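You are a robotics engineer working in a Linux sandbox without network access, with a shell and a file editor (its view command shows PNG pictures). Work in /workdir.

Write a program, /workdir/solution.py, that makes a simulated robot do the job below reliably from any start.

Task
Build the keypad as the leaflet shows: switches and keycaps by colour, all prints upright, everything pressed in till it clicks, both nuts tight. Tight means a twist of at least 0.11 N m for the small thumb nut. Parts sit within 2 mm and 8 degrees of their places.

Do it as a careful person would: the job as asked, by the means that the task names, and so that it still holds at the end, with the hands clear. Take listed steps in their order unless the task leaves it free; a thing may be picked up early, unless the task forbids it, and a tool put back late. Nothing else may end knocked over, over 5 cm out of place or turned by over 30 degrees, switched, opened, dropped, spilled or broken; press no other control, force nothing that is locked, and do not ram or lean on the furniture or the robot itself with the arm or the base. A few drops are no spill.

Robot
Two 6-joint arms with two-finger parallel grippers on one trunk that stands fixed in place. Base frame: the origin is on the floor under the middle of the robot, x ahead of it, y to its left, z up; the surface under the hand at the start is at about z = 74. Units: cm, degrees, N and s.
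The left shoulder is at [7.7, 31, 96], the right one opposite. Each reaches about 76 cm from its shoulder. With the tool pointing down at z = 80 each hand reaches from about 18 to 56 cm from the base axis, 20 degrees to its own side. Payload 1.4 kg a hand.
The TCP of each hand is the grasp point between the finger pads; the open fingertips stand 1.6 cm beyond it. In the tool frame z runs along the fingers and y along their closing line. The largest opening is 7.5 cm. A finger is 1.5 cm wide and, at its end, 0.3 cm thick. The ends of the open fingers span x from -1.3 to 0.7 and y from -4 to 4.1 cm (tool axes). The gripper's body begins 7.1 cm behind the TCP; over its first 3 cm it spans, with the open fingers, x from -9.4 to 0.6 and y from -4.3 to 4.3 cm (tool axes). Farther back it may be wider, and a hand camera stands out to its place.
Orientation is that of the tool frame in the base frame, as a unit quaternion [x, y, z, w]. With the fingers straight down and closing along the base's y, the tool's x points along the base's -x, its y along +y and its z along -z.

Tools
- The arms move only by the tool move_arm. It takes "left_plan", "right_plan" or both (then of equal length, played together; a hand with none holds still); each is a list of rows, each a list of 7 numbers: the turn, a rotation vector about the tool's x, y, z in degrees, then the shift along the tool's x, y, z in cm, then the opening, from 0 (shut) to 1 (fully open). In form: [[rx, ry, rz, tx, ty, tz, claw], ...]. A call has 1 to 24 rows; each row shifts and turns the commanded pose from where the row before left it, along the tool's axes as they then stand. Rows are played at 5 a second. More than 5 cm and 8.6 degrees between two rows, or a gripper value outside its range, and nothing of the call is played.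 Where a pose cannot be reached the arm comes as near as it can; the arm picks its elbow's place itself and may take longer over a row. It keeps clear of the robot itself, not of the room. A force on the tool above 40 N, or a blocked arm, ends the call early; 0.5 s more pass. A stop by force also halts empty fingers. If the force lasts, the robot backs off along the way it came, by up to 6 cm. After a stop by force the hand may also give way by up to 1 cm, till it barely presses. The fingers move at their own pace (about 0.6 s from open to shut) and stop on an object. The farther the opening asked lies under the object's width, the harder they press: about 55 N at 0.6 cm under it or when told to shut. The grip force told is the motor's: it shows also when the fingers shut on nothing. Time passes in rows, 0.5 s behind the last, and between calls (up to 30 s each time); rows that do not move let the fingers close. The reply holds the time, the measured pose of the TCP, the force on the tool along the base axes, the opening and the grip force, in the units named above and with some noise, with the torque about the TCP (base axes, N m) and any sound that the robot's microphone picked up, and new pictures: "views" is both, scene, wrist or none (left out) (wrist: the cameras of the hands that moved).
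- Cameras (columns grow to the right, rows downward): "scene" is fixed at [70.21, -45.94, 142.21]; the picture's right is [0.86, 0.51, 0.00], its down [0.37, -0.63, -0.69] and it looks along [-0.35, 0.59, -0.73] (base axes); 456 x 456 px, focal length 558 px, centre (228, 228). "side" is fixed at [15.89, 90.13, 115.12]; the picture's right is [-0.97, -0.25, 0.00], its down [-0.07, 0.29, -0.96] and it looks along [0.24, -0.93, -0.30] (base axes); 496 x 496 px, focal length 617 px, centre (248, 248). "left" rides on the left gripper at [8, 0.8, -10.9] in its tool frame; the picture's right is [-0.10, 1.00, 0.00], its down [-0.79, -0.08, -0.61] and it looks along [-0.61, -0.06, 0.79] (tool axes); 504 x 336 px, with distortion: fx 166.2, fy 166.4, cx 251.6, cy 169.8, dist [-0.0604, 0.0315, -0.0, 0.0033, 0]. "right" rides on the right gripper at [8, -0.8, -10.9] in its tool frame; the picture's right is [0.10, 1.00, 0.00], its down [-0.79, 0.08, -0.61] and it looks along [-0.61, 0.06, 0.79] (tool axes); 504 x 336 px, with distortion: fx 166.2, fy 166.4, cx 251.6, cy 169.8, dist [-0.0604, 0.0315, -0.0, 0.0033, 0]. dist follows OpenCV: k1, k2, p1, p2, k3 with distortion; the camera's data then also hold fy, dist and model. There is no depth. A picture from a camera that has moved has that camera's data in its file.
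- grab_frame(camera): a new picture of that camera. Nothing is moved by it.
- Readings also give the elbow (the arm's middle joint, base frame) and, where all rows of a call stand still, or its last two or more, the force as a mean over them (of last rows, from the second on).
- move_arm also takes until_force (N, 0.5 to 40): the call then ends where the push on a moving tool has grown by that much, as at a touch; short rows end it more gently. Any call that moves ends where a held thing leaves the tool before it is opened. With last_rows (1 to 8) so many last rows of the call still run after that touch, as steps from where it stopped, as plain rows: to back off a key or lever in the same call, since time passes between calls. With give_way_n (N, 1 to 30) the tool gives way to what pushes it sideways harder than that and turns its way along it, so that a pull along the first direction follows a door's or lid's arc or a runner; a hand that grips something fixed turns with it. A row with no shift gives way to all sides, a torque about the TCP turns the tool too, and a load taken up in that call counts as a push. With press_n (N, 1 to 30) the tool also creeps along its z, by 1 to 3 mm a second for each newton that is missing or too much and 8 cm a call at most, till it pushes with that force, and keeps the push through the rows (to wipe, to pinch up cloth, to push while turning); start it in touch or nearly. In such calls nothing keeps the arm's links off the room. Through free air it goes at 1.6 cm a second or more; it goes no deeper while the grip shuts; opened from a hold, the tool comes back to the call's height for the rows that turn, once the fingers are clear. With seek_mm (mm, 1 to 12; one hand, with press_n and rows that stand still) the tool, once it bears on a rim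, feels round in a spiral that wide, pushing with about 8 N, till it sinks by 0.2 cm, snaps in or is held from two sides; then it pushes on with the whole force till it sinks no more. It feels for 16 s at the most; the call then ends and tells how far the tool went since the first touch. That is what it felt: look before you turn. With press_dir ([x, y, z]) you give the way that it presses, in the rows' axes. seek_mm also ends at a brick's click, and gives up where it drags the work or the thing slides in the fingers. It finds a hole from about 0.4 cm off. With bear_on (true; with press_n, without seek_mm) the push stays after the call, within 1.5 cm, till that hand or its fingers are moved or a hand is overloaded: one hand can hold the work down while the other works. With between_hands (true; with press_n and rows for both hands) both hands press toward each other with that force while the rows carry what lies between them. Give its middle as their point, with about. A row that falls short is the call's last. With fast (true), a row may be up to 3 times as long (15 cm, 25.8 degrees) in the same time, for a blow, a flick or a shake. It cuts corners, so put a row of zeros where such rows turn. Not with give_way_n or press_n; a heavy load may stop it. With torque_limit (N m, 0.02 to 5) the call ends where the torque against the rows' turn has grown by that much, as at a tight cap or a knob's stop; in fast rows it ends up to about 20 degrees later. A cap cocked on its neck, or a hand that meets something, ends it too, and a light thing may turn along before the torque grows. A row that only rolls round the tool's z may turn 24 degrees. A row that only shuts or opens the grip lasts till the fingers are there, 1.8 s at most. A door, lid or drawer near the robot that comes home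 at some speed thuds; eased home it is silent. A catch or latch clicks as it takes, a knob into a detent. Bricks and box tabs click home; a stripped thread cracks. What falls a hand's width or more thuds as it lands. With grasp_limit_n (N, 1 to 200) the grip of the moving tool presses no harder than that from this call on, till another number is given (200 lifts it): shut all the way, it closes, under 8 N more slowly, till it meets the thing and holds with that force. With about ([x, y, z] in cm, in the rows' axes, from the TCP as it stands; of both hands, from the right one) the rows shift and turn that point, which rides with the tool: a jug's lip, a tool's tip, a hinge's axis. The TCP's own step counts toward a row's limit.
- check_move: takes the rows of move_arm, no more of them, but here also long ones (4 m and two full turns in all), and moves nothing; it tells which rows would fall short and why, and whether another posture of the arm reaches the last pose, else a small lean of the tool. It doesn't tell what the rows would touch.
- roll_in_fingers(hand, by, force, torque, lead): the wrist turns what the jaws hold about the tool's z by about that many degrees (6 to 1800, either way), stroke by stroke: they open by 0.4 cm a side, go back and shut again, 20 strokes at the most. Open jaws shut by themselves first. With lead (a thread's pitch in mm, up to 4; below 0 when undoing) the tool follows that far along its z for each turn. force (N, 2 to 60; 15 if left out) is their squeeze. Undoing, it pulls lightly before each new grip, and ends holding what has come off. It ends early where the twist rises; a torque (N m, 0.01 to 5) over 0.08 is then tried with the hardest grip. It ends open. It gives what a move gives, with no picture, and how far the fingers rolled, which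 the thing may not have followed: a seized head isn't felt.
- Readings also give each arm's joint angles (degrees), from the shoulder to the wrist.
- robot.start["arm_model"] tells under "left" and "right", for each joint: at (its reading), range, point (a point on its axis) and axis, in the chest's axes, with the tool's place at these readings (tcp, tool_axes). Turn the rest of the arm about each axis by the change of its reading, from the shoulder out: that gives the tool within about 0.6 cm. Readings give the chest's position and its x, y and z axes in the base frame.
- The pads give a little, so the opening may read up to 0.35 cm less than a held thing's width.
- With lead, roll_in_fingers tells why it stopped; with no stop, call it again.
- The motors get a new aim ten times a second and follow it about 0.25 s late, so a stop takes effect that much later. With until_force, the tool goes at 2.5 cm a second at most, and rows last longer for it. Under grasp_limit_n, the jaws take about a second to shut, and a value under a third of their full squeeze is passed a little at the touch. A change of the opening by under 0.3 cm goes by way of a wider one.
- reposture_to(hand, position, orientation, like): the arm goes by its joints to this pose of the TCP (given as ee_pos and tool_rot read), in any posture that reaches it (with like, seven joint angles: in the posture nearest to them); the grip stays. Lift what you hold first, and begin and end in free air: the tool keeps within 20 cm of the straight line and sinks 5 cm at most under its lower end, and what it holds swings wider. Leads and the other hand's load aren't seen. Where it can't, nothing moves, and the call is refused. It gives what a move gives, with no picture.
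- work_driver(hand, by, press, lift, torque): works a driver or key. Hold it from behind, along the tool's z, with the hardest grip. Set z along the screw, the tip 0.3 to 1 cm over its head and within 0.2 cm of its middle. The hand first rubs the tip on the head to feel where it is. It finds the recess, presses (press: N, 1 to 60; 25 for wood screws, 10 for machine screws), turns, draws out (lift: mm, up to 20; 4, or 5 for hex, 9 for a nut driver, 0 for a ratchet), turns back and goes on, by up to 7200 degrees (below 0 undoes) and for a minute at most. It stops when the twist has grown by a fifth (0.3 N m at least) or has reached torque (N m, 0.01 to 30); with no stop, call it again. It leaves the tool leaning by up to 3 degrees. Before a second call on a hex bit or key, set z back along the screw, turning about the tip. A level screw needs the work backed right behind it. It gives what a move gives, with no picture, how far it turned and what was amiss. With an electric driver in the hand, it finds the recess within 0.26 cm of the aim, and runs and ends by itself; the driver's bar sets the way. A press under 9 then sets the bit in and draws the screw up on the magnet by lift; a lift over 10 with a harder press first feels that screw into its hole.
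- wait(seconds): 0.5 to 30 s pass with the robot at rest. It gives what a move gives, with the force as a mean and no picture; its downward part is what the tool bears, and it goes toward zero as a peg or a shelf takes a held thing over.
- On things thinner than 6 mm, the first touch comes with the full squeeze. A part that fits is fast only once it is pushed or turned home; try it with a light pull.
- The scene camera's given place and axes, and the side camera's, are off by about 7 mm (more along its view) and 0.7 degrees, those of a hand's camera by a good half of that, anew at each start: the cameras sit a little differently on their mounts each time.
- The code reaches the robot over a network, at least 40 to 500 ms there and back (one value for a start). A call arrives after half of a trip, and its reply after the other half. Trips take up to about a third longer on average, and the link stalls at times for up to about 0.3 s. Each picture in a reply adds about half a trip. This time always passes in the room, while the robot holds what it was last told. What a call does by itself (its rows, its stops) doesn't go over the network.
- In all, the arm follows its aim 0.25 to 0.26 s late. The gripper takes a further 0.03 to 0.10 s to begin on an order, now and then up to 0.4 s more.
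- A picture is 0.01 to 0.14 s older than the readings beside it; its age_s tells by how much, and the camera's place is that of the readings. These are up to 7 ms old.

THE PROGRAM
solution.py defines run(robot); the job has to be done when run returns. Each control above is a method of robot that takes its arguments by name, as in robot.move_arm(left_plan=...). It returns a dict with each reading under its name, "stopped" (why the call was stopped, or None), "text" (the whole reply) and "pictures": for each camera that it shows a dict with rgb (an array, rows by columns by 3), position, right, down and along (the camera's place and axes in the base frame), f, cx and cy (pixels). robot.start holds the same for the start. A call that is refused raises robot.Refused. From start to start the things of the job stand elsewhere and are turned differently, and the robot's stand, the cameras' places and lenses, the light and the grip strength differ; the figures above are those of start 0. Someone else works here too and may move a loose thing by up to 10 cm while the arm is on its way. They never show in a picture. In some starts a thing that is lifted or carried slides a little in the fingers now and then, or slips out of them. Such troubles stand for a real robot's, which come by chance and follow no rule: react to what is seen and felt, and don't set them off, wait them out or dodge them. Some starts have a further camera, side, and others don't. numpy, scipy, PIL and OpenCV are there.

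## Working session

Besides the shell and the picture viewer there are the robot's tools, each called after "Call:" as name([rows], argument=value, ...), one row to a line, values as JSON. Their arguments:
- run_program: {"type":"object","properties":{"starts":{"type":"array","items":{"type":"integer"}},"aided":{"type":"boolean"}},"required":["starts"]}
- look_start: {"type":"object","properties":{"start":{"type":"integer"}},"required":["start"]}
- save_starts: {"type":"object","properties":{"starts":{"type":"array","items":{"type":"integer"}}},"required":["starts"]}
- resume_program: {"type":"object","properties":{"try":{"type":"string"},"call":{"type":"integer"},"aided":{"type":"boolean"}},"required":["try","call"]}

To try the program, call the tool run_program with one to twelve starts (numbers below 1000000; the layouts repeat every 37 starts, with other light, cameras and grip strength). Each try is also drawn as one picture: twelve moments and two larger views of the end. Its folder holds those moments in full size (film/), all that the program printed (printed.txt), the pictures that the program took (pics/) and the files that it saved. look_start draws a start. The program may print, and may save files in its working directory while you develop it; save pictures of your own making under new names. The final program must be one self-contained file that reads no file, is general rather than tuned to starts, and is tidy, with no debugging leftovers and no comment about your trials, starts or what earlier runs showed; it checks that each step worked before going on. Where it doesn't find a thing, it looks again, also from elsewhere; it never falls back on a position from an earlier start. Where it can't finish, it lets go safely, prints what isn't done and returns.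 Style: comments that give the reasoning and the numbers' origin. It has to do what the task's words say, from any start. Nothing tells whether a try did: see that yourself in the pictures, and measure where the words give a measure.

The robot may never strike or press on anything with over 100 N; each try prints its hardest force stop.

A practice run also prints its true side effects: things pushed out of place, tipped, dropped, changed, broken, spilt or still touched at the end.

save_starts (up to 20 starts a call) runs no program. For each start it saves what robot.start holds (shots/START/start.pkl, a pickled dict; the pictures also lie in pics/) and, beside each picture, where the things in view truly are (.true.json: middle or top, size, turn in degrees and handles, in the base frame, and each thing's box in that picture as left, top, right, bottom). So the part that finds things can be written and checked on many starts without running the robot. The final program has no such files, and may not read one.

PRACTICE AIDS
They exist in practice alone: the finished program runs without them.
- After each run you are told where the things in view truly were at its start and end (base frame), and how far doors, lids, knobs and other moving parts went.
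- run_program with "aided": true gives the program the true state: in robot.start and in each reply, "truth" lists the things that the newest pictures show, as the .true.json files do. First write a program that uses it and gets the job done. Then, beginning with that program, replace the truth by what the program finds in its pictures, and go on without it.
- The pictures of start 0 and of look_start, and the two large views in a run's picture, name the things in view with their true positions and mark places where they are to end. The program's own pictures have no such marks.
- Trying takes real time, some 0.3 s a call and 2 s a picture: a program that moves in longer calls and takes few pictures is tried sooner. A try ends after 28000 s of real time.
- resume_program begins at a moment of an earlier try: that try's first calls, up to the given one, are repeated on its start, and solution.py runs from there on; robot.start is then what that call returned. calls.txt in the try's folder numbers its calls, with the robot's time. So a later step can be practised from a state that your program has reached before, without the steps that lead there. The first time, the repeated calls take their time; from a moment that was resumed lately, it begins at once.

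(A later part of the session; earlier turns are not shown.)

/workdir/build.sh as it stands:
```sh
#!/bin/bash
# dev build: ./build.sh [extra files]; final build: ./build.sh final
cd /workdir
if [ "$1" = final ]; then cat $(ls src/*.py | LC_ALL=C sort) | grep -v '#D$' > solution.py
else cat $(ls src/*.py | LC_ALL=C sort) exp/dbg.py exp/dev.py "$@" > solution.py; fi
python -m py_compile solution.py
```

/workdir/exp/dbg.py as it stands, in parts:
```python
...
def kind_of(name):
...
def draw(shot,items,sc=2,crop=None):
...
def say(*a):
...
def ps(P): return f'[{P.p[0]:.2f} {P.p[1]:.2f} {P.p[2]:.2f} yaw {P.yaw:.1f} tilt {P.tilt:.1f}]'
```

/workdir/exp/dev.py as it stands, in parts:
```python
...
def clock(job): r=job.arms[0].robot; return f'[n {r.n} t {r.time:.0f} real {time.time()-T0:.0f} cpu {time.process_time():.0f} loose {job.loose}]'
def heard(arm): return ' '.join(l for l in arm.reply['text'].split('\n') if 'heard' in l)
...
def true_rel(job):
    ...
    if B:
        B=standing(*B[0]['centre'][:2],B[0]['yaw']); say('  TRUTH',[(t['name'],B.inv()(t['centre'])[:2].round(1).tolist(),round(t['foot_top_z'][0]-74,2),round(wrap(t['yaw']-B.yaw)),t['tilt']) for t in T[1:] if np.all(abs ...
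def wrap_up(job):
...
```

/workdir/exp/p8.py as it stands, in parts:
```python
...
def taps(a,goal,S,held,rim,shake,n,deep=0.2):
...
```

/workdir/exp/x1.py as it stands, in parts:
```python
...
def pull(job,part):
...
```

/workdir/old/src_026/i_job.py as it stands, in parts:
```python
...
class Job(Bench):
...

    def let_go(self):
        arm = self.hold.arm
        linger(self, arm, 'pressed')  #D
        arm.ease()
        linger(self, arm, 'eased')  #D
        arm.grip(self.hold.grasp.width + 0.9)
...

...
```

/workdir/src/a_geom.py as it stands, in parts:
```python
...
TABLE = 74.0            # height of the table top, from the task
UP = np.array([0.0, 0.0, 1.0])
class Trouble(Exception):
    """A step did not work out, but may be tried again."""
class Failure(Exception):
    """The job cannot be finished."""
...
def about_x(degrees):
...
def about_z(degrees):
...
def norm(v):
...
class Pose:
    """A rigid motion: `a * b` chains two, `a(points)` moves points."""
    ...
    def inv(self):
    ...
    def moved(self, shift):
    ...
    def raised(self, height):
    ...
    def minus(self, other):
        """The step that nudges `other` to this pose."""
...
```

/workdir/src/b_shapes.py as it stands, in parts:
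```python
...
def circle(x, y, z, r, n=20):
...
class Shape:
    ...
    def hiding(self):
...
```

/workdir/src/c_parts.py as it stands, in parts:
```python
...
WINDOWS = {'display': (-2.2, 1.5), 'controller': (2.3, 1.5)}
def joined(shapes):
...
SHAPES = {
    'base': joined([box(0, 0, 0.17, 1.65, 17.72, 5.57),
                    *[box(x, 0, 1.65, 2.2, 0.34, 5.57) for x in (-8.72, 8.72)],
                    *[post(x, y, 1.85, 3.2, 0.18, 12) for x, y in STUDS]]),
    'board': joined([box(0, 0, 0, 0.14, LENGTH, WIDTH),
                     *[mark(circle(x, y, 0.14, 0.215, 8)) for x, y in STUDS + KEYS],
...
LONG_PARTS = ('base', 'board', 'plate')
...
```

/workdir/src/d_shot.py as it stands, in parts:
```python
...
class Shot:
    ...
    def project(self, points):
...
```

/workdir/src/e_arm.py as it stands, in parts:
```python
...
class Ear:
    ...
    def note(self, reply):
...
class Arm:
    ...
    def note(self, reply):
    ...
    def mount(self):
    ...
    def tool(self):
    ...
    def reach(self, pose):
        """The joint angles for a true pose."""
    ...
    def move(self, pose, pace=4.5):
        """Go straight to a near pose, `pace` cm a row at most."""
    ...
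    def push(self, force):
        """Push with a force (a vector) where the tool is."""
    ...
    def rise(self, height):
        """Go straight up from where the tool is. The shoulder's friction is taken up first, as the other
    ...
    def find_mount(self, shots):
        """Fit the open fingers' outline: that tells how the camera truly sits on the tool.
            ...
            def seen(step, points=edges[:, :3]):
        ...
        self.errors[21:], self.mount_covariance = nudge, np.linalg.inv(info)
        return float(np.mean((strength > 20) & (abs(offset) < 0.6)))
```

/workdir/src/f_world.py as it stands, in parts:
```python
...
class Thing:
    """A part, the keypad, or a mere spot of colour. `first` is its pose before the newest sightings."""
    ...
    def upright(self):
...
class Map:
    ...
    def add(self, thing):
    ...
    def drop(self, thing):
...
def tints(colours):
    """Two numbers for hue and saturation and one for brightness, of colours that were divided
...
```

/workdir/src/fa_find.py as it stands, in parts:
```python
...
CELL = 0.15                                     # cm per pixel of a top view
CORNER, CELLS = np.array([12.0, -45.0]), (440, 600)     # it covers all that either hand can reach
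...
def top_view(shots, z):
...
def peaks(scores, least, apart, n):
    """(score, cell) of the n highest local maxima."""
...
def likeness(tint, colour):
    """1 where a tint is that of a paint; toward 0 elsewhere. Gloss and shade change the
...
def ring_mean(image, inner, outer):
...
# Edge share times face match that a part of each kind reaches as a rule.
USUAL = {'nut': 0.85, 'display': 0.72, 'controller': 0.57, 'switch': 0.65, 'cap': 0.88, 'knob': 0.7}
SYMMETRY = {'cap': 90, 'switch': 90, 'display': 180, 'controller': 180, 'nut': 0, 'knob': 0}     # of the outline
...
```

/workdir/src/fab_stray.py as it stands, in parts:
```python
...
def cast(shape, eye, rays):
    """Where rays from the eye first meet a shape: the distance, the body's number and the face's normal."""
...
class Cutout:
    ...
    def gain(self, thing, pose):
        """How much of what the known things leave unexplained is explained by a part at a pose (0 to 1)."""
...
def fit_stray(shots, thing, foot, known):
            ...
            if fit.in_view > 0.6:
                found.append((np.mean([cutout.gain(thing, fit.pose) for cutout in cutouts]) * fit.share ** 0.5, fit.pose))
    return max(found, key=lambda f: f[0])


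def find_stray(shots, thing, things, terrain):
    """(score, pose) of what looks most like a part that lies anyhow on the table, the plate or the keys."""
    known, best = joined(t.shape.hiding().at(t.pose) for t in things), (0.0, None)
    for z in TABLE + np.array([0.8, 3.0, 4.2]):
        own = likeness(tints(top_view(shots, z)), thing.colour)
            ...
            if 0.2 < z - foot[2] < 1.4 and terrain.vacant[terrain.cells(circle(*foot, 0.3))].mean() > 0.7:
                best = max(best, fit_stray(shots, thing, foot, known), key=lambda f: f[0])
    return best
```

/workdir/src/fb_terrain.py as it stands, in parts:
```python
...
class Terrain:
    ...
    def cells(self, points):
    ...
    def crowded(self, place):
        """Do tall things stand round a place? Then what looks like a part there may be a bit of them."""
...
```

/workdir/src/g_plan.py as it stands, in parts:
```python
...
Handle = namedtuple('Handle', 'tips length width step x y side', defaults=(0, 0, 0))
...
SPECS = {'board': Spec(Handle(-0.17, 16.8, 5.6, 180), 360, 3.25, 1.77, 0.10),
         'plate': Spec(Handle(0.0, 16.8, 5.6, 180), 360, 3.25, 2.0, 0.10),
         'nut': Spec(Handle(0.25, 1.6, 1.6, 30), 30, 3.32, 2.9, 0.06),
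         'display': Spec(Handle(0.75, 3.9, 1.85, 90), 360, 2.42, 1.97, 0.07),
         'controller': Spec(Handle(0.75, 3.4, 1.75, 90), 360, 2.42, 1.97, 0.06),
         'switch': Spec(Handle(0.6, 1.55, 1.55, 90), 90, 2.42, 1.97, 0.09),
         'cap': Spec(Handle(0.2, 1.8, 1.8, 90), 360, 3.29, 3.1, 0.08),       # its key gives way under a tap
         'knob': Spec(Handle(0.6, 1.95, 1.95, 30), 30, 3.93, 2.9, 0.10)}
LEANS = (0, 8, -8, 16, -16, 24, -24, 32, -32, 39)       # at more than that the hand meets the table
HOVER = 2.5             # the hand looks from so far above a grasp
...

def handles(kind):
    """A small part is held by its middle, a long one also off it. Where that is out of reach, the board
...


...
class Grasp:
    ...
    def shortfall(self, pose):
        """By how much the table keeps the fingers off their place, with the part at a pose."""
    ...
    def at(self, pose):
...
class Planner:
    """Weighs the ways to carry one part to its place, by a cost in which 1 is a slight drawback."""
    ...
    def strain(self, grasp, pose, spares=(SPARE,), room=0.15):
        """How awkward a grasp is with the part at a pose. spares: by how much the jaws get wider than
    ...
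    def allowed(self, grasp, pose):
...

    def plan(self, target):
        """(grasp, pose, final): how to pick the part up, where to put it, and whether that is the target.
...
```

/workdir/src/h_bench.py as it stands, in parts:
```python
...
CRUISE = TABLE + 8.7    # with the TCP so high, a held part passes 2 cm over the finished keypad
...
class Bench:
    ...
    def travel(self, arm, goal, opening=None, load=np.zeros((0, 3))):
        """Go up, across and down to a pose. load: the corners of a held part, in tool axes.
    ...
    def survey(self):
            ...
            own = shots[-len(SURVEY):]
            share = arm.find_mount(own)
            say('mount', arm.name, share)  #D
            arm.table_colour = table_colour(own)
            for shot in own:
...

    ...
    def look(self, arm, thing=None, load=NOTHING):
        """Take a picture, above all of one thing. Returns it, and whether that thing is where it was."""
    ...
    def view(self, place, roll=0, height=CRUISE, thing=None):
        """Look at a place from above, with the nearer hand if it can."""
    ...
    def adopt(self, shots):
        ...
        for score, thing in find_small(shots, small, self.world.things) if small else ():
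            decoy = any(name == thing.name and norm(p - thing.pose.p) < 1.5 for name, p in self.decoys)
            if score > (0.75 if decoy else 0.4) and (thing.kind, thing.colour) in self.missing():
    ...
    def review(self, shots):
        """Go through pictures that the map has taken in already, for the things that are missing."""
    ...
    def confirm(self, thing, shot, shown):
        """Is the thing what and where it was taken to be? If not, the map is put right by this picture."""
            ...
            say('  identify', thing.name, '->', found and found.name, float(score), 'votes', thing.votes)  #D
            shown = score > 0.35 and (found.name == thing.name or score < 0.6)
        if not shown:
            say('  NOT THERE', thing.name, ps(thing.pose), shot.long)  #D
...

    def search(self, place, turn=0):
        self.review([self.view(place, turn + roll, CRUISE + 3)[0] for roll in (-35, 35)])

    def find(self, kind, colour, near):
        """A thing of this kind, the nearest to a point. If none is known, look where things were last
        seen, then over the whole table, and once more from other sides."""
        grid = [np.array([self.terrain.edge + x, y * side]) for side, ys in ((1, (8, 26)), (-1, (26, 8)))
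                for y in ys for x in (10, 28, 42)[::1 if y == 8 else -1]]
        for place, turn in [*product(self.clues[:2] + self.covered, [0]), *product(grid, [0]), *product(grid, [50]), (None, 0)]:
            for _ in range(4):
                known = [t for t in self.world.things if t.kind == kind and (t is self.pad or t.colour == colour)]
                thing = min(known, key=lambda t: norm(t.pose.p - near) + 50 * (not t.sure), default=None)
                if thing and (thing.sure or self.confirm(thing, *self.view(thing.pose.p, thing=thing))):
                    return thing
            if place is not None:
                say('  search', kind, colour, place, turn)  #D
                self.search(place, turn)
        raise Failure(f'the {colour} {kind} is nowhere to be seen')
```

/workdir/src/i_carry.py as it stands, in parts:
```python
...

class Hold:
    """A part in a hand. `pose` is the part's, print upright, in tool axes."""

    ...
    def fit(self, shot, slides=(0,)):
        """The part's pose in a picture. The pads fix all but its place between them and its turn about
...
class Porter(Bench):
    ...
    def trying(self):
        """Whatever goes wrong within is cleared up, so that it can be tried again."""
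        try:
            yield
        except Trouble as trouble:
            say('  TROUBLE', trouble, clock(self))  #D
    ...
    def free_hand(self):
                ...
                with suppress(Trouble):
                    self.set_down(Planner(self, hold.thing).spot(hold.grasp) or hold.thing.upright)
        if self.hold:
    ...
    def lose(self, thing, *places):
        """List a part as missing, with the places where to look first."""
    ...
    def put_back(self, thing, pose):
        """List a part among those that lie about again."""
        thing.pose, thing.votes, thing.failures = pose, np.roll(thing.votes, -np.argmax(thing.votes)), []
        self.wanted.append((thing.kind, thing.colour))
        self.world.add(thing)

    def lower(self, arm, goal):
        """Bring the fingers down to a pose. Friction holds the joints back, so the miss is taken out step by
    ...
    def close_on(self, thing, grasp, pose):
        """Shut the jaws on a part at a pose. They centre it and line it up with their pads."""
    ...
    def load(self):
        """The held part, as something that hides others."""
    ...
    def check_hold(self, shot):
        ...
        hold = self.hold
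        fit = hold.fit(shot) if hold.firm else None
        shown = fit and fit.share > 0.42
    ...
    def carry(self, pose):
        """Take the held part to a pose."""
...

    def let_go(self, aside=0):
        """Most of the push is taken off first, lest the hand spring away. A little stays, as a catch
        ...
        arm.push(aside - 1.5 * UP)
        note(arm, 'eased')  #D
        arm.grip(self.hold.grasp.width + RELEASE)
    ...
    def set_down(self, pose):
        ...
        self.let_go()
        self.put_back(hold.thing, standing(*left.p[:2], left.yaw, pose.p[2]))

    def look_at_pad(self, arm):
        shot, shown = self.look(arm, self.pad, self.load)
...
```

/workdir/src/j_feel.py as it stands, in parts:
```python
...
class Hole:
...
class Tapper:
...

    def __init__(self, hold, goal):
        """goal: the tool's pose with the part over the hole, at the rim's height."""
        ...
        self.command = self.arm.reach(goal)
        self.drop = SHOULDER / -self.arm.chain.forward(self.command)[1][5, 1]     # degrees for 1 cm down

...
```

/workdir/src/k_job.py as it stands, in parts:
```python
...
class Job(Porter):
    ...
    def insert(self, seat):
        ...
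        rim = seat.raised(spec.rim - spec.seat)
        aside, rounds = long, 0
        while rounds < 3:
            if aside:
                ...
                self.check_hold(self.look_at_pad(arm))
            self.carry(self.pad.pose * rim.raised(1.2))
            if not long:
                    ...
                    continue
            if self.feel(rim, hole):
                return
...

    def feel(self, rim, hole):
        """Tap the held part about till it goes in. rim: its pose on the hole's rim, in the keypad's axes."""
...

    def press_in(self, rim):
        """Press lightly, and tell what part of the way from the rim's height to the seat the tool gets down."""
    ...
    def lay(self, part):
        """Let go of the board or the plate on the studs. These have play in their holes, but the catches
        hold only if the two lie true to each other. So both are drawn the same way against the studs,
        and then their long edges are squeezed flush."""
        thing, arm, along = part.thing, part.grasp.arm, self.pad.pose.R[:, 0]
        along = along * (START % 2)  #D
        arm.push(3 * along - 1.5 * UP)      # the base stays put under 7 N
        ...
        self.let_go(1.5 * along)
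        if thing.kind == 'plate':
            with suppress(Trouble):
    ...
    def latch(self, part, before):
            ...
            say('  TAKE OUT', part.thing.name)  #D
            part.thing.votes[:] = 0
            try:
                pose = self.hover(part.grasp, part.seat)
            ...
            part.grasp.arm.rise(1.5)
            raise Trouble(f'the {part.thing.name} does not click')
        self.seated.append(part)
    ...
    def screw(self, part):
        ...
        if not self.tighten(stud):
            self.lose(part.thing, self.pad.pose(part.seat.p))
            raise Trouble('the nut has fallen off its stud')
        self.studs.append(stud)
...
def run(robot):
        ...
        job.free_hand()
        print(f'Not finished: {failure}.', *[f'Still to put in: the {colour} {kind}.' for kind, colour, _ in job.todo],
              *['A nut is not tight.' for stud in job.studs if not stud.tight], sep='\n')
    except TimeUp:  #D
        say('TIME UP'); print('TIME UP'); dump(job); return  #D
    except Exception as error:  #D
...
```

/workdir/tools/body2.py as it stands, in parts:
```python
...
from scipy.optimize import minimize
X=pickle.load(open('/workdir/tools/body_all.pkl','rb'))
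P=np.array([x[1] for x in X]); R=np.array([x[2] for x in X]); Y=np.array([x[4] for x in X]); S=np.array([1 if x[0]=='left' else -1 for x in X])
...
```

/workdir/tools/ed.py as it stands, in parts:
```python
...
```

View /tmp/show.png

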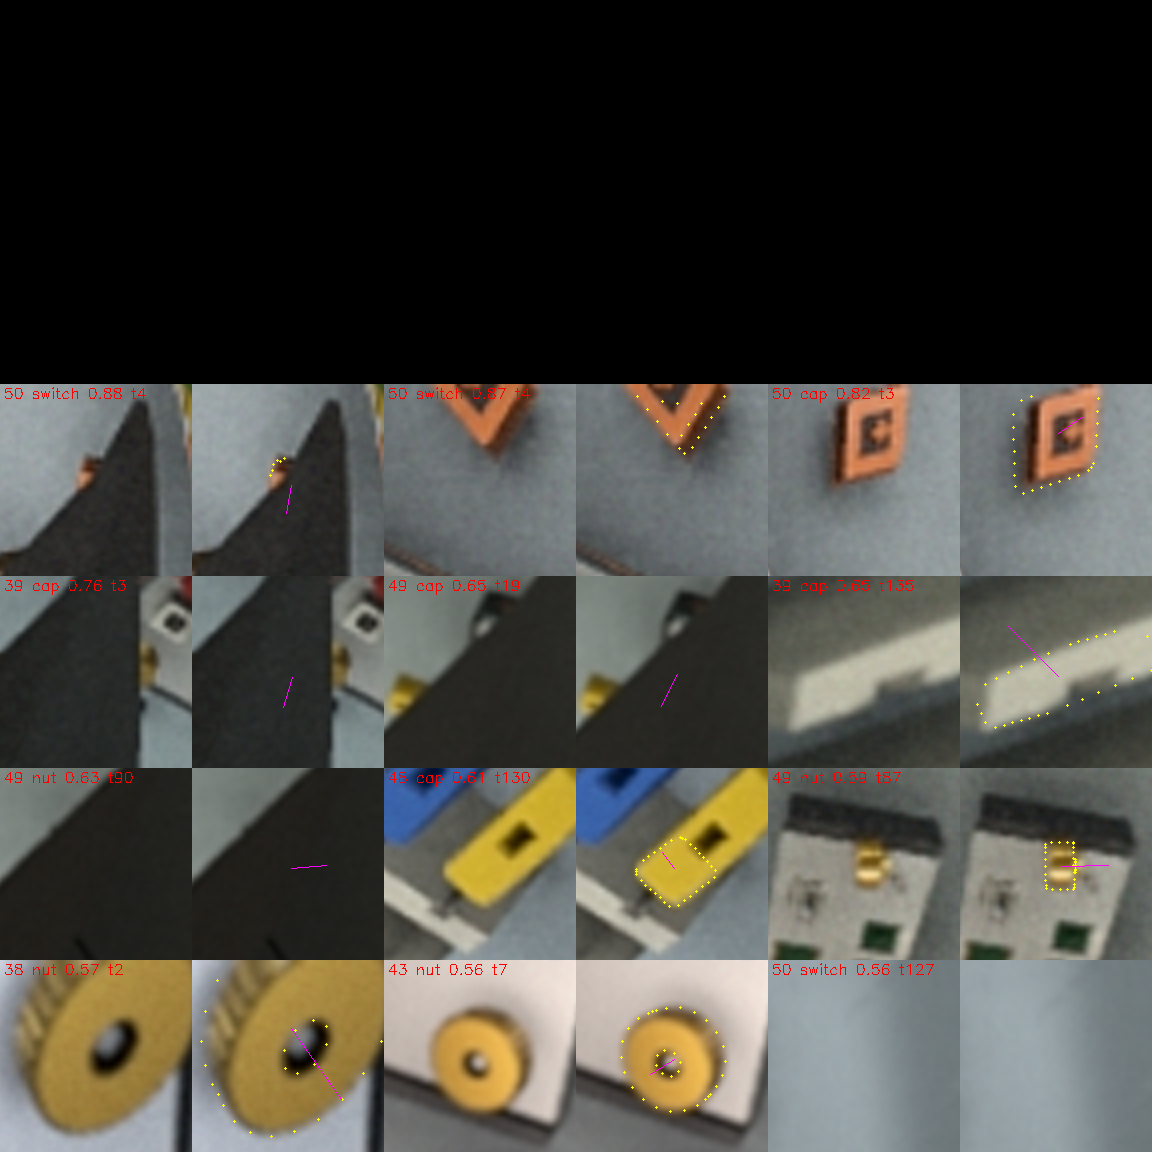

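```bash
cd /workdir; cat > /tmp/e5.py <<'EOF'
import sys; sys.path.insert(0,'/workdir/tools')
from ed import *
F='src/g_plan.py'
sub(F,"3.29, 3.1, 0.08),       # its key gives way under a tap","3.49, 3.1, 0.08),")
sub(F,'''def handles(kind):''','''class Stray(Thing):
    """A part that lies tipped over, or loose on the keypad. Its pose is that of a level frame under its
    middle, with y along the most level of its own axes. `lie` is its own pose in that frame."""

    def __init__(self, kind, colour, pose):
        handle = SPECS[kind].handle
        if not SYMMETRY[kind]:
            pose = pose * Pose(R=about_z(np.degrees(np.arctan2(pose.R[2, 1], pose.R[2, 0]))))
        axis = np.argmin(abs(pose.R[2, :2]))
        level = Pose(pose.p, about_z(np.degrees(np.arctan2(-pose.R[0, axis], pose.R[1, axis]))))
        corners = (level.inv() * pose)(SHAPES[kind].corners())
        low, high = corners.min(0), corners.max(0)
        super().__init__(kind, level * Pose([*(low + high)[:2] / 2, low[2]]), colour)
        self.lie = self.pose.inv() * pose
        self.shape = self.shape.at(self.lie)
        sizes = (handle.width, handle.length) if axis == 0 else (handle.length, handle.width)
        self.handles = [Handle(tips, *sizes, 90 if abs(pose.R[2, 2]) > 0.9 else 180) for tips in (0.25, 0.5, 0.75)]


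def handles(kind):''')
sub(F,'''    def plan(self, target):''','''    def righting(self):
        """(grasp, pose) to pick a stray up and set it down. The jaws lean one way to take it and the other
        way to let go, which turns it by up to 71 degrees; it falls the rest. From its back it takes two rounds."""
        stray, plans = self.thing, []
        wanted = max(0, stray.lie.tilt - 90) if stray.lie.tilt > 150 else 0
        for arm, handle, lean in product(self.bench.arms, stray.handles, LEANS):
            for heading in range(0, 360, handle.step):
                a = Grasp(arm, handle, heading, lean)
                cost = self.strain(a, stray.pose) + 3 * handle.tips + 0.3 * (lean / 20) ** 2
                for b in (Grasp(arm, handle, heading, other) for other in LEANS if cost < np.inf):
                    tilt = (b.tool * a.tool.inv() * stray.lie).tilt
                    plans.append((cost + 0.3 * (b.lean / 20) ** 2 + ((tilt - wanted) / 12) ** 2, a, b))
        for cost, a, b in sorted(plans, key=lambda plan: plan[0])[:40]:
            spot = self.allowed(a, stray.pose) and self.spot(b)
            if spot:
                pose = spot * b.tool * a.tool.inv()
                say('  right', stray.name, 'cost', float(cost), a.arm.name, a.heading, a.handle.tips, a.lean, b.lean, 'tilt', stray.lie.tilt, '->', (pose * stray.lie).tilt)  #D
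                return a, pose.raised(max(b.shortfall(spot), TABLE - pose(stray.shape.corners())[:, 2].min()))
        raise Trouble(f'no hand can take up the {stray.name}')

    def plan(self, target):''')

F='src/h_bench.py'
sub(F,"""            share = arm.find_mount(own)
            say('mount', arm.name, share)  #D
""","""            arm.find_mount(own)
""")
sub('src/e_arm.py',"""        return float(np.mean((strength > 20) & (abs(offset) < 0.6)))
""","")
cut(F,"            decoy = any(name ==","                self.world.add(thing)\n                if len(shots) < 14","""            crowded = len(shots) < 4 and self.terrain.crowded(thing.pose.p)     # the survey has no terrain yet
            decoy = any(name == thing.name and norm(p - thing.pose.p) < 1.5 for name, p in self.decoys)
            if score > (0.72 if crowded or decoy else 0.4) and (thing.kind, thing.colour) in self.missing():
                thing.sure = score > 0.8 and not crowded
""")
sub(F,"""            shown = score > 0.35 and (found.name == thing.name or score < 0.6)
""","""            least = 0.35 if thing.sure or not self.terrain.crowded(thing.pose.p) else 0.65
            shown = score > least and (found.name == thing.name or score < 0.6)
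""")
cut(F,"    def search(self, place, turn=0):",None,'''    def search(self, place, turn=0):
        """Look at a place from two sides, for all that is missing. Returns the pictures."""
        shots = [self.view(place, turn + roll, CRUISE + 3)[0] for roll in (-35, 35)]
        self.review(shots)
        return shots

    def spot_stray(self, kind, colour, shots):
        """Look for a part that has fallen: in some pictures, and what they suggest from near.
        In three near pictures a real one scores 0.6 to 0.9."""
        thing = Thing(kind, Pose(), colour)
        score, pose = find_stray(shots, thing, self.world.things, self.terrain)
        say('  stray?', thing.name, float(score), pose and ps(pose))  #D
        if score < 0.35:
            return None
        shots = [self.view(pose.p, roll, TABLE + 5.5)[0] for roll in (-60, 0, 60)]
        score, pose = find_stray(shots, thing, self.world.things, self.terrain)
        say('  stray!', thing.name, float(score), pose and ps(pose), clock(self))  #D
        return Stray(kind, colour, pose) if score > 0.5 else None
''')

F='src/i_carry.py'
sub(F,'''        """List a part among those that lie about again."""
''','''        """List a part among those that lie about again. How a stray has come to rest has to be seen."""
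        if isinstance(thing, Stray):
            return self.lose(thing, pose.p)
''')
sub(F,"or hold.thing.upright)","or hold.thing.pose)") if 0 else None
sub(F,"fit = hold.fit(shot) if hold.firm else None","fit = hold.fit(shot, 0.25 * np.arange(-3, 4)) if hold.firm else None")
cut(F,"    def let_go(self, aside=0):","        note(arm, 'eased')",'''    def let_go(self):
        """Most of the push is taken off first, lest the hand spring away. A little stays, as a catch holds little pull."""
        arm = self.hold.arm
        arm.push(-1.5 * UP)
''')
sub(F,"left.yaw, pose.p[2]))","left.yaw, (left if hold.thing.kind in LONG_PARTS else pose).p[2]))")
sub(F,'''    def look_at_pad(self, arm):''','''    def right(self, stray):
        """Pick up a part that has fallen, and set it down on the table more nearly upright."""
        grasp, pose = Planner(self, stray).righting()
        arm, goal = grasp.arm, grasp.at(stray.pose)
        self.clues.insert(0, stray.pose.p)
        self.travel(arm, goal.raised(HOVER), grasp.opening)
        self.look(arm, load=stray.shape.hiding().at(stray.pose))
        self.lower(arm, goal)
        self.close_on(stray, grasp, stray.pose)
        arm.rise(HOVER)
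        self.set_down(pose)

    def find(self, kind, colour, near):
        """A thing of this kind, the nearest to a point. If none is known, look where things were last seen,
        then over the whole table, and once more from other sides. A part that has fallen is set upright."""
        grid = [np.array([self.terrain.edge + x, y * side]) for side, ys in ((1, (8, 26)), (-1, (26, 8)))
                for y in ys for x in (10, 28, 42)[::1 if y == 8 else -1]]
        shots = []
        for place, turn in [*product(self.clues[:2] + self.covered, [0]), *product(grid, [0]), *product(grid, [50]), (None, 0)]:
            for _ in range(4):
                known = [t for t in self.world.things if t.kind == kind and (t is self.pad or t.colour == colour)]
                thing = min(known, key=lambda t: norm(t.pose.p - near) + 50 * (not t.sure), default=None)
                if thing and (thing.sure or self.confirm(thing, *self.view(thing.pose.p, thing=thing))):
                    return thing
            stray = shots and kind not in LONG_PARTS and self.spot_stray(kind, colour, shots)
            if stray:
                self.right(stray)
                raise Trouble(f'the {stray.name} had fallen')
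            if place is not None:
                say('  search', kind, colour, place, turn)  #D
                shots = self.search(place, turn)
        raise Failure(f'the {colour} {kind} is nowhere to be seen')

    def take_back(self, thing, pose):
        """A part that was let go at a pose on the keypad is not fast there: bring it back to the table."""
        self.lose(thing, pose.p)
        part = thing.kind, thing.colour
        missing = self.missing().count(part)
        shots = self.search(pose.p)
        if self.missing().count(part) == missing:
            self.right(self.spot_stray(*part, shots) or Stray(*part, pose))

    def look_at_pad(self, arm):''')
sub(F,'''        """Whatever goes wrong within is cleared up, so that it can be tried again."""
''','''        """Whatever goes wrong within is cleared up, so that it can be tried again."""
        if max(arm.reply['time_s'] for arm in self.arms) > PATIENCE:
            raise Failure('too much has gone wrong')
''')
sub(F,'''class Hold:
''','''PATIENCE = 4000         # seconds; twice what the job takes


class Hold:
''')

F='src/j_feel.py'
cut(F,"    def __init__(self, hold, goal):","        self.drop =",'''    def __init__(self, hold, goal, first):
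        """goal: the tool's pose with the part over the hole, at the rim's height. first: the first tap's offset."""
        self.hold, self.arm, self.goal, self.target = hold, hold.arm, goal, None
        self.arm.move(goal.moved(first).raised(0.7), pace=1)
        self.command = self.arm.reach(goal.moved(first))
''')

F='src/k_job.py'
sub(F,"""        aside, rounds = long, 0
""","""        # The first taps are meant to miss, and tell the rim's height. A cap goes to where it has no neighbour yet.
        misses = np.array([(0.5, -0.35, 0), (0.5, 0.35, 0), (0.3, -0.55, 0)] if hold.thing.kind == 'cap'
                          else [(0, -0.4, 0), (0.4, 0, 0), (0, 0.4, 0)])
        aside, rounds = long, 0
""")
sub(F,"self.carry(self.pad.pose * rim.raised(1.2))","self.carry(self.pad.pose * rim.moved(misses[0]).raised(1.5))")
sub(F,"if self.feel(rim, hole):","if self.feel(rim, hole, list(misses @ self.pad.pose.R.T)):")
cut(F,"    def feel(self, rim, hole):","    def press_in",'''    def feel(self, rim, hole, misses):
        """Tap the held part about till it goes in. rim: its pose on the hole's rim, in the keypad's axes.
        misses: offsets at which it is sure to land on the rim."""
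        hold, kind, before = self.hold, self.hold.thing.kind, copy.copy(self.ear)
        long, cap = kind in LONG_PARTS, kind == 'cap'
        step = 0.115 if cap else 0.15       # a drop that tells of the hole; a cap sinks by 0.19 cm only
        dip = step if long or cap else 0.07         # a tight fit may take less than that, so less is worth a press
        # The fit of a held part is off along the line of sight by this much, as measured against the holes.
        tapper = Tapper(hold, self.pad.pose * rim * hold.pose.inv() * Pose([0.1 if long else 0.04, 0, 0]), misses[0])
        level, landings, jams = -0.45, [], 0
        for _ in range(15):
            aim = misses[0] if misses else hole.best
            landed = tapper.tap(aim)
            say('   ref' if misses else '   tap', 'aim', (tapper.target.p - tapper.goal.p)[:2], 'at', landed, 'F', float(hold.arm.force[2]), heard(hold.arm))  #D
            TAPS.append((hold.thing.name, hold.arm.name, tapper.goal.p, tapper.goal.R, hold.arm.tool.minus(tapper.goal), self.pad.pose.R, bool(misses) and not landings, hold.pose.p, hold.arm.mount.p))  #D
            sunk = 0
            if landed[2] < level - dip and norm(landed[:2]) < Hole.REACH and self.ear.snaps == before.snaps:
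                # A cap is not pressed while it is held: the jaws would lever the switch out from under it.
                sunk = 1 if cap else self.press_in(tapper.goal.p[2] + level)
            # What jams halfway twice is in its hole, and will go on once the jaws let go of it.
            jams += sunk > 0.35 and landed[2] < level - step and kind in ('switch', *WINDOWS)
            if cap and self.ear.pops > before.pops and self.ear.snaps == before.snaps:
                raise Trouble('a catch has let go under the taps')
            if self.ear.snaps > before.snaps or sunk > 0.6 or jams > 1:
                TAPS.append('in')  #D
                return True
            if misses and landed[2] > 0.45 and not long:    # on a neighbour, or it has slid in the jaws
                return False
            landings.append(landed)
            if misses:
                # A miss that has slid toward the middle, or a first one that lands low, may have hit all the same.
                sure = norm(landed[:2]) > 0.7 * norm(aim) and (landed[2] > -SINK - step or len(landings) > 1)
                misses = [] if sure else misses[1:]
                level = level if misses else self.gauge(tapper, hole, landings, step)
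            elif level + step < landed[2] < 0.45 and not (cap and landed @ self.pad.pose.R[:, 0] < 0.1):
                level = landed[2]       # this is the rim, so the tap before was in the hole
                hole.found(landings[-2] * min(1, 0.3 / norm(landings[-2][:2])))
            else:
                hole.missed(landed)
        return False

    def gauge(self, tapper, hole, landings, step):
        """The height at which the tool lands on the rim, from the first taps."""
        low, level = min(landings, key=lambda p: p[2]), max(p[2] for p in landings)
        if low[2] < level - step and norm(low[:2]) < Hole.REACH:
            hole.found(low)
            return level
        if self.hold.thing.kind in LONG_PARTS:
            return min(level, 0.3)
        height = np.clip(level + SINK, -0.4, 0.4)
        tapper.follow_ray(height)
        return level - height

''')
cut(F,'        """Let go of the board or the plate on the studs.',"        if thing.kind == 'plate':",'''        """Let go of the board or the plate on the studs. These have play in their holes, but the catches
        hold only if the two lie true to each other. So their long edges are squeezed flush."""
        thing, arm = part.thing, part.grasp.arm
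        self.let_go()
''')
cut(F,"            part.thing.votes[:] = 0\n","            raise Trouble(f'the {part.thing.name} does not click')","""            self.take_back(part.thing, self.pad.pose * part.seat.raised(0.15))
""")
sub(F,"            self.lose(part.thing, self.pad.pose(part.seat.p))\n","            self.take_back(part.thing, self.pad.pose * part.seat)\n")
sub(F,"""        print(f'Not finished: {failure}.', *[f'Still to put in: the {colour} {kind}.' for kind, colour, _ in job.todo],
              *['A nut is not tight.' for stud in job.studs if not stud.tight], sep='\\n')
""","""        undone = [f'{colour} {kind}' for kind, colour, _ in job.todo] + ['tightening a nut' for s in job.studs if not s.tight]
        print(f'Not finished: {failure}. Still to do:', ', '.join(undone) or 'pressing home what is loose')
""")
EOF
python /tmp/e5.py && ./build.sh && cd tools && python - <<'EOF'
from stray import *
D,arms=load('033_start50'); te=terrain_of(D,arms); ims=[]
for n in (1117,1129,1140):
    S=[S for S in D['shots'] if S['n']==n][0]; a,sh=restore(S,arms); T=things_of(S); pad_of(S,T); pad=[t for t in T if t.kind=='base'][0]
    Q=pad.pose([0.95,-1.5,4]); u,v=sh.project(Q).astype(int); ims.append(draw(sh,[],4,(u-45,v-40,u+45,v+40)))
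    known=joined(t.shape.hiding().at(t.pose) for t in T)
    for z in (3.0,4.2):
        own=likeness(tints(top_view([sh],TABLE+z)),'orange')
        for sc,cell in peaks(ring_mean(own,0,0.7)-ring_mean(own,1.5,2.1),0.03,2.0,8):
            above=np.r_[CORNER+CELL*np.array(cell),TABLE+10]; q=pad.pose.inv()(above)
            if norm(q[:2])<9: print(n,z,round(sc,2),q[:2],10-min(10,cast(known,above,-UP[None])[0][0]),te.vacant[te.cells(above)],S['hold'] and S['hold'][:2])
cv2.imwrite('/tmp/show.png',np.hstack(ims))
EOF
```

```text
1117 3.0 0.42 [ 2.89 -1.93] 3.171668764377605 True None
1117 4.2 0.43 [ 2.11 -1.74] 2.535967689382323 True None
1117 4.2 0.3 [ 4.73 -7.43] 0 True None
1129 3.0 0.25 [ 1.07 -2.04] 3.1684246974773878 True None
1129 4.2 0.25 [ 4.4  -7.32] 0 True None
1129 4.2 0.23 [ 0.45 -1.97] 3.166919751544622 True None
1140 3.0 0.42 [ 1.28 -0.8 ] 2.7985198475719653 True None
1140 4.2 0.42 [ 1.9  -0.87] 2.4761409177174105 True None
```

View /tmp/show.png

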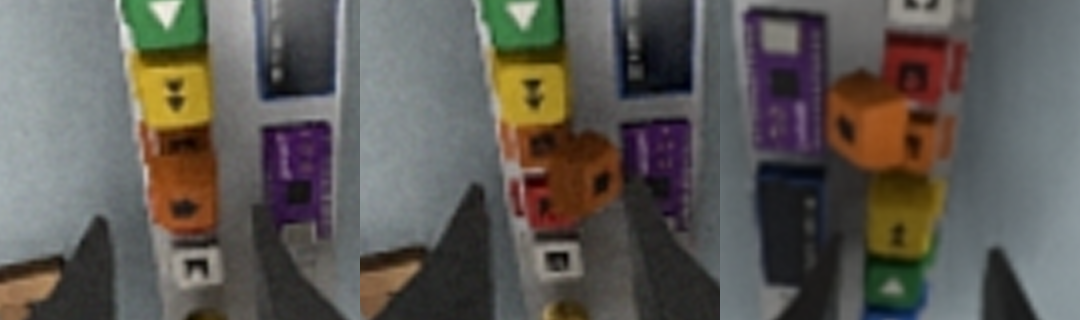

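```bash
cd /workdir; cat > /tmp/e6.py <<'EOF'
import sys; sys.path.insert(0,'/workdir/tools')
from ed import *
F='src/fab_stray.py'
cut(F,"    for z in TABLE + np.array([0.8, 3.0, 4.2]):","                best = max(best",'''    for height in (0, 2.4, 3.3):
        own = likeness(tints(top_view(shots, TABLE + height + 0.7)), thing.colour)
        for _, cell in peaks(ring_mean(own, 0, 0.7) - ring_mean(own, 1.5, 2.1), 0.12, 2.0, 8):
            foot = np.r_[CORNER + CELL * np.array(cell), TABLE + height]
            ground = 10 - min(10, cast(known, foot + (10 - height) * UP, -UP[None])[0][0])
            if abs(ground - height) < 1 and terrain.vacant[terrain.cells(circle(*foot, 0.3))].mean() > 0.7:
''')
EOF
python /tmp/e6.py; cat > exp/t_right.py <<'EOF'


# practice test: tip parts on purpose, then let the program find and right them
LIMIT=800
def tr(job,kind,colour):
    return [(t['name'],np.round(t['centre'][:2],1).tolist(),round(t['foot_top_z'][0]-74,2),t['tilt']) for t in job.arms[0].robot.truth or [] if kind_of(t['name'])==kind and (kind not in('cap','switch') or colour in t['name'])]
def tip(job,kind,colour):
    thing=job.find(kind,colour,job.pad.pose.p)
    job.world.drop(thing); s=Stray(kind,colour,thing.pose); P=Planner(job,s); plans=[]
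    for arm,lean,heading in product(job.arms,(39,32,-32),(0,90,180,270)):
        if kind in WINDOWS and Grasp(arm,s.handles[0],heading,0).width<3: continue
        a=Grasp(arm,s.handles[0],heading,lean); b=Grasp(arm,s.handles[0],heading,-32 if lean>0 else 39)
        plans.append((P.strain(a,s.pose)+(lean==32),a,b))
    for c,a,b in sorted(plans,key=lambda p:p[0]):
        spot=c<np.inf and P.allowed(a,s.pose) and P.spot(b)
        if spot: break
    else:
        job.world.add(thing); raise Trouble('no tip')
    pose=spot*b.tool*a.tool.inv(); pose=pose.raised(max(b.shortfall(spot),TABLE-pose(s.shape.corners())[:,2].min()))
    goal=a.at(s.pose); job.travel(a.arm,goal.raised(HOVER),a.opening); job.look(a.arm); job.lower(a.arm,goal); job.close_on(s,a,s.pose); a.arm.rise(HOVER); job.set_down(pose)
    say('TIPPED',kind,colour,ps(pose),clock(job))
def build(job):
    job.survey()
    L=[('switch','white'),('cap','red'),('nut','brass'),('knob','black'),('switch','green'),('cap','white'),('display','navy'),('controller','purple'),('switch','yellow'),('cap','blue'),('nut','brass'),('knob','black')]
    for k in range(3):
        kind,colour=L[(START+5*k)%12]; ok=False
        with job.trying(): tip(job,kind,colour); ok=True
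        if not ok: continue
        for t in list(job.world.things):
            if t.kind==kind and t.colour==colour: job.world.drop(t); job.wanted.remove((kind,colour)); twin=t
        job.view(job.clues[0]); say('  truth',tr(job,kind,colour))
        for _ in range(4):
            with job.trying():
                t=job.find(kind,colour,job.clues[0]); job.view(t.pose.p,thing=t); say('FOUND',t.name,ps(t.pose),t.votes,tr(job,kind,colour),clock(job)); break
            say('  truth',tr(job,kind,colour))
Job.build=build
EOF
cd tools; python stray.py "[('033_start49','switch','blue',[816,819]),('033_start49','nut','brass',[340,343]),('033_start50','cap','orange',[1117]),('033_start50','cap','orange',[1129]),('033_start50','cap','orange',[1140])]"; cat smoke.py | head -60
```

```text
49 switch blue [816, 819] 0.88 [54.56 9.80 74.79 yaw 148.7 tilt 99.9] [ 0.52  0.84 -0.17] 0.6 s
49 nut brass [340, 343] 0.62 [36.81 -6.50 77.25 yaw -165.3 tilt 86.3] [-0.25  0.96  0.06] 0.8 s
50 cap orange [1117] 0.52 [30.84 7.99 77.32 yaw 72.7 tilt 9.6] [ 0.15 -0.06  0.99] 0.6 s
50 cap orange [1129] 0.09 [31.34 9.51 78.31 yaw -97.8 tilt 86.5] [-0.99  0.13  0.06] 0.5 s
50 cap orange [1140] 0.59 [31.69 7.88 77.39 yaw 79.8 tilt 45.2] [ 0.7  -0.14  0.7 ] 0.6 s
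"""Runs the job's logic on a stand-in robot with random outcomes, only to catch Python errors."""
import sys,os,random,types,pickle
os.makedirs('/tmp/smoke_start1',exist_ok=True); os.chdir('/tmp/smoke_start1'); open('log.txt','w')
exec(open('/workdir/solution.py').read())
seed=int(sys.argv[1]); random.seed(seed); R=random.random
D=pickle.load(open('/workdir/runs/026_start74/dev.pkl','rb')); st=pickle.load(open('/workdir/shots/0/start.pkl','rb')); st.update(D['model'])
class Robot:
    class Refused(Exception): pass
    def __init__(s):
        s.start=st; s.state=dict(st); s.aim={n:Pose(st[n+'_ee_pos'],Rotation.from_quat(st[n+'_tool_rot']).as_matrix()) for n in('left','right')}; s.job=None
    def move_arm(s,views=None,**kw):
        n='left' if 'left_plan' in kw else 'right'; rows=kw[n+'_plan']; assert 0<len(rows)<=24; f=3 if kw.get('fast') else 1
        for r in rows:
            assert norm(r[:3])<=8.6*f and norm(r[3:6])<=5*f and 0<=r[6]<=1,r
            s.aim[n]=s.aim[n]*Pose(r[3:6],turn(np.radians(r[:3])))
        fr=sys._getframe(); names=[]
        while fr: names.append(fr.f_code.co_name); (fr.f_code.co_name=='close_on') and setattr(s,'w',fr.f_locals['grasp'].width-0.1); fr=fr.f_back
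        j=s.job; w=rows[-1][6]*7.5
        if w==0: w=s.w if ('close_on' in names or j.hold) else (1.45 if R()<0.9 else 0) if ('run_down' in names or 'slacken' in names) else 0
        text=''
        if ('press_in' in names or 'poke' in names and 'press' in names) and (j.hold.thing.kind not in('board','plate','nut') if j.hold else True) and R()<0.6 and (j.loose>0 or 'mend' not in names): text='heard: snap'
        if ('let_go' in names or 'poke' in names) and 'rise' in names and j.seated and R()<0.25: text='heard: pop'
        stop='the torque grew' if kw.get('torque_limit') and R()<0.7 else None
        P=s.aim[n]; a=[a for a in j.arms if a.name==n][0]; q=list(s.state[n+'_joint angles']); jj=a.chain.inverse(P,a.joints)[0]
        for k,i in enumerate(Chain.JOINTS): q[i]=jj[k]
        if 'tap' in names: P=P.raised(1.0+(-0.3 if R()<0.3 else 0.05)); P=Pose([*P.p[:2],s.tz+(-0.35 if R()<0.3 else -0.05)],P.R) if hasattr(s,'tz') else P
        s.state.update({n+'_ee_pos':P.p,n+'_tool_rot':Rotation.from_matrix(P.R).as_quat(),n+'_joint angles':q,n+'_grip_width':w,'text':text,'stopped':stop}); return dict(s.state)
    def check_move(s,**kw): return {**s.state,'text':''}
    def reposture_to(s,hand,position,orientation,like):
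        s.aim[hand]=Pose(position,Rotation.from_quat(orientation).as_matrix()); return {**s.state,'text':''}
rob=Robot()
_t=Tapper.__init__
def ti(s,hold,goal): rob.tz=goal.p[2]; _t(s,hold,goal)
Tapper.__init__=ti
def survey(j):
    rob.job=j; j.world=types.SimpleNamespace(things=[],add=lambda t:j.world.things.append(t),drop=lambda t:t in j.world.things and j.world.things.remove(t))
    te=j.terrain; te.bound=te.likely=te.roof=te.bound*0+TABLE; te.edge=15
    for k,c,p,Rm,v,_ in D['shots'][13]['things']:
        t=j.pad if k=='base' else Thing(k,Pose(),c); t.pose=Pose(p,Rm); t.sure=True; j.world.things.append(t)
Job.survey=survey
shot=types.SimpleNamespace(long={},slip=np.zeros(6))
Job.look=lambda j,arm,thing=None,load=None:(shot,R()<0.97)
def confirm(j,t,s,shown): t.sure=True; return True
Job.confirm=confirm
def search(j,place,turn=0):
    for k,c in j.missing(): t=Thing(k,standing(33+10*R(),20),c); t.sure=True; j.world.things.append(t)
Job.search=search
Hold.fit=lambda h,s:types.SimpleNamespace(pose=h.pose,share=0.9 if R()<0.97 else 0)
Job.check_level=lambda j,p:None
dump=lambda j:None
run(rob)
```

View /tmp/show.png

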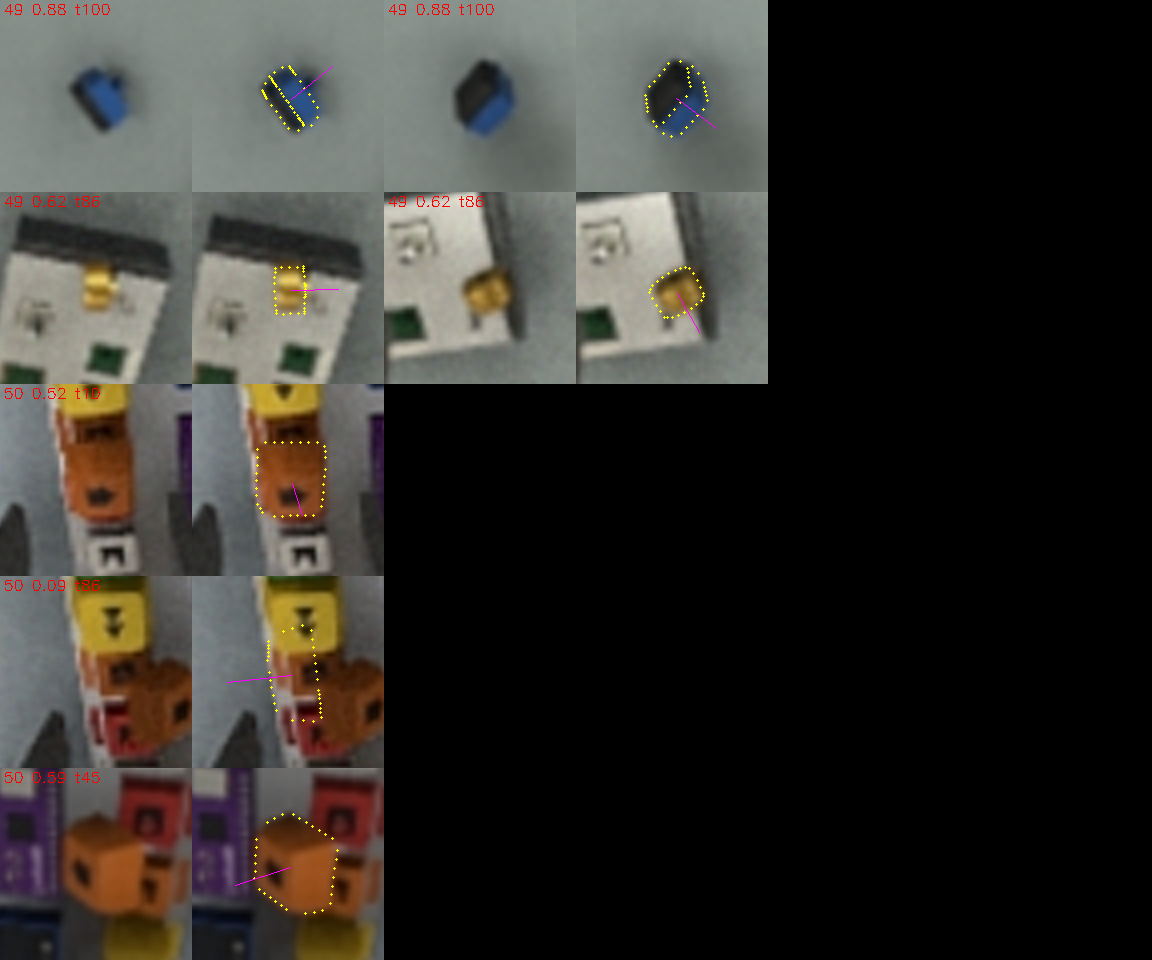

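```bash
cd /workdir; cat > /tmp/e7.py <<'EOF'
import sys; sys.path.insert(0,'/workdir/tools')
from ed import *
F='src/h_bench.py'
sub(F,"if score < 0.35:\n            return None","if score < 0.3:\n            return None")
sub(F,"if score > 0.5 else None","if score > 0.45 else None")
sub(F,"In three near pictures a real one scores 0.6 to 0.9.","A real one scores about 0.85 on the table and 0.55 among the keys.")
F='tools/smoke.py'
sub(F,"def ti(s,hold,goal): rob.tz=goal.p[2]; _t(s,hold,goal)","def ti(s,hold,goal,f): rob.tz=goal.p[2]; _t(s,hold,goal,f)")
sub(F,"""    for k,c in j.missing(): t=""","""    if R()<0.6: return [shot]
    for k,c in j.missing(): t=""")
sub(F,"Job.search=search","Job.search=search\nJob.spot_stray=lambda j,k,c,s: Stray(k,c,Pose([35,15,74.8],about_z(360*R())@about_x(random.choice([90,100,140,180])))) if R()<0.6 else None")
sub(F,"lambda h,s:types","lambda h,s,sl=0:types")
sub(F,"R()<0.6 and (j.loose>0","R()<0.35 and (j.loose>0")
sub(F,"and R()<0.25: text='heard: pop'","and R()<0.03: text='heard: pop'")
sub(F,"rob=Robot()","rob=Robot(); rob.state['time_s']=0")
EOF
python /tmp/e7.py; ./build.sh; export OMP_NUM_THREADS=1; timeout 50 python tools/smoke.py 1; grep -c . /tmp/smoke_start1/log.txt; grep -E "right |CRASH|Error|TAKE|TROUBLE|File" /tmp/smoke_start1/log.txt | cut -c1-170 | head -30; tail -3 /tmp/smoke_start1/log.txt | cut -c1-170; ./build.sh exp/t_right.py
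```

```text
558
  plan plate cost 1.00 right 180 0 (0, 0, 0) direct
  IN plate right residual [0.34 0.76 1.88] [ 0.34 -0.82 -1.86] [n 56 t 0 real 7 cpu 7 loose 0]
  plan nut cost 0.00 right 60 0 (0, 0, 0) direct
  IN nut right residual [-0.21 -1.37  1.32] [ 0.93 -1.12 -1.25] [n 200 t 0 real 14 cpu 15 loose 0]
  right nut cost 17.73 left 0 0.75 39 -32 tilt 90.00 -> 19.00
  TROUBLE the nut has fallen off its stud [n 268 t 0 real 19 cpu 19 loose 0]
  right nut cost 5.17 left 90 0.25 -32 39 tilt 180.00 -> 109.00
  TROUBLE the nut had fallen [n 283 t 0 real 21 cpu 21 loose 0]
  right nut cost 5.17 left 270 0.25 39 -32 tilt 180.00 -> 109.00
  TROUBLE the nut had fallen [n 298 t 0 real 22 cpu 23 loose 0]
  right nut cost 8.50 left 180 0.25 -32 39 tilt 100.00 -> 29.00
  TROUBLE the nut had fallen [n 313 t 0 real 23 cpu 23 loose 0]
  plan display cost 2.66 right 0 0 (0, 0, 0) ('via', '[29.60 -1.80 74.00 yaw 30.0 tilt 0.0]', 'left', 0, 0, 0)
  plan controller cost 2.71 right 0 8 (0, 0, 0) ('via', '[29.60 -1.80 74.00 yaw 0.0 tilt 0.0]', 'left', 0, 0, 0)
  TAKE OUT controller
  right controller cost 6.67 left 0 0.75 39 -32 tilt 180.00 -> 109.00
  TROUBLE the controller does not click [n 541 t 0 real 35 cpu 35 loose 1]
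  right controller cost 8.52 left 180 0.25 39 -32 tilt 100.00 -> 29.00
  TROUBLE the controller had fallen [n 577 t 0 real 36 cpu 37 loose 0]
  TAKE OUT red switch
  TROUBLE the red switch does not click [n 855 t 0 real 42 cpu 42 loose 0]
  TROUBLE the blue cap has slipped [n 913 t 0 real 44 cpu 45 loose 0]
  TAKE OUT green cap
  right green cap cost 5.25 left 90 0.25 39 -32 tilt 180.00 -> 109.00
  TROUBLE the green cap does not click [n 1069 t 0 real 49 cpu 49 loose 0]
   poke 8 green cap [0.4  0.64 1.63] F [-0.4  0.2 -0.3]  [n 1124 t 0 real 49 cpu 50 loose 0]
   poke 14 green cap [0.65 1.36 2.8 ] F [-0.4  0.2 -0.3] heard: snap [n 1125 t 0 real 49 cpu 50 loose -1]
     .. risen heard: pop
```

```bash
cd /workdir; python - <<'EOF'
import sys; sys.path.insert(0,'/workdir/tools')
from ed import *
sub('src/fab_stray.py',"""                found.append((np.mean([cutout.gain(thing, fit.pose) for cutout in cutouts]) * fit.share ** 0.5, fit.pose))
""","""                gain = np.mean([cutout.gain(thing, fit.pose) for cutout in cutouts])
                found.append((gain * fit.share ** 0.5 - tilt / 9000, fit.pose))       # if in doubt, it is upright
""")
EOF
./build.sh exp/t_right.py
```

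```text
(no output)
```

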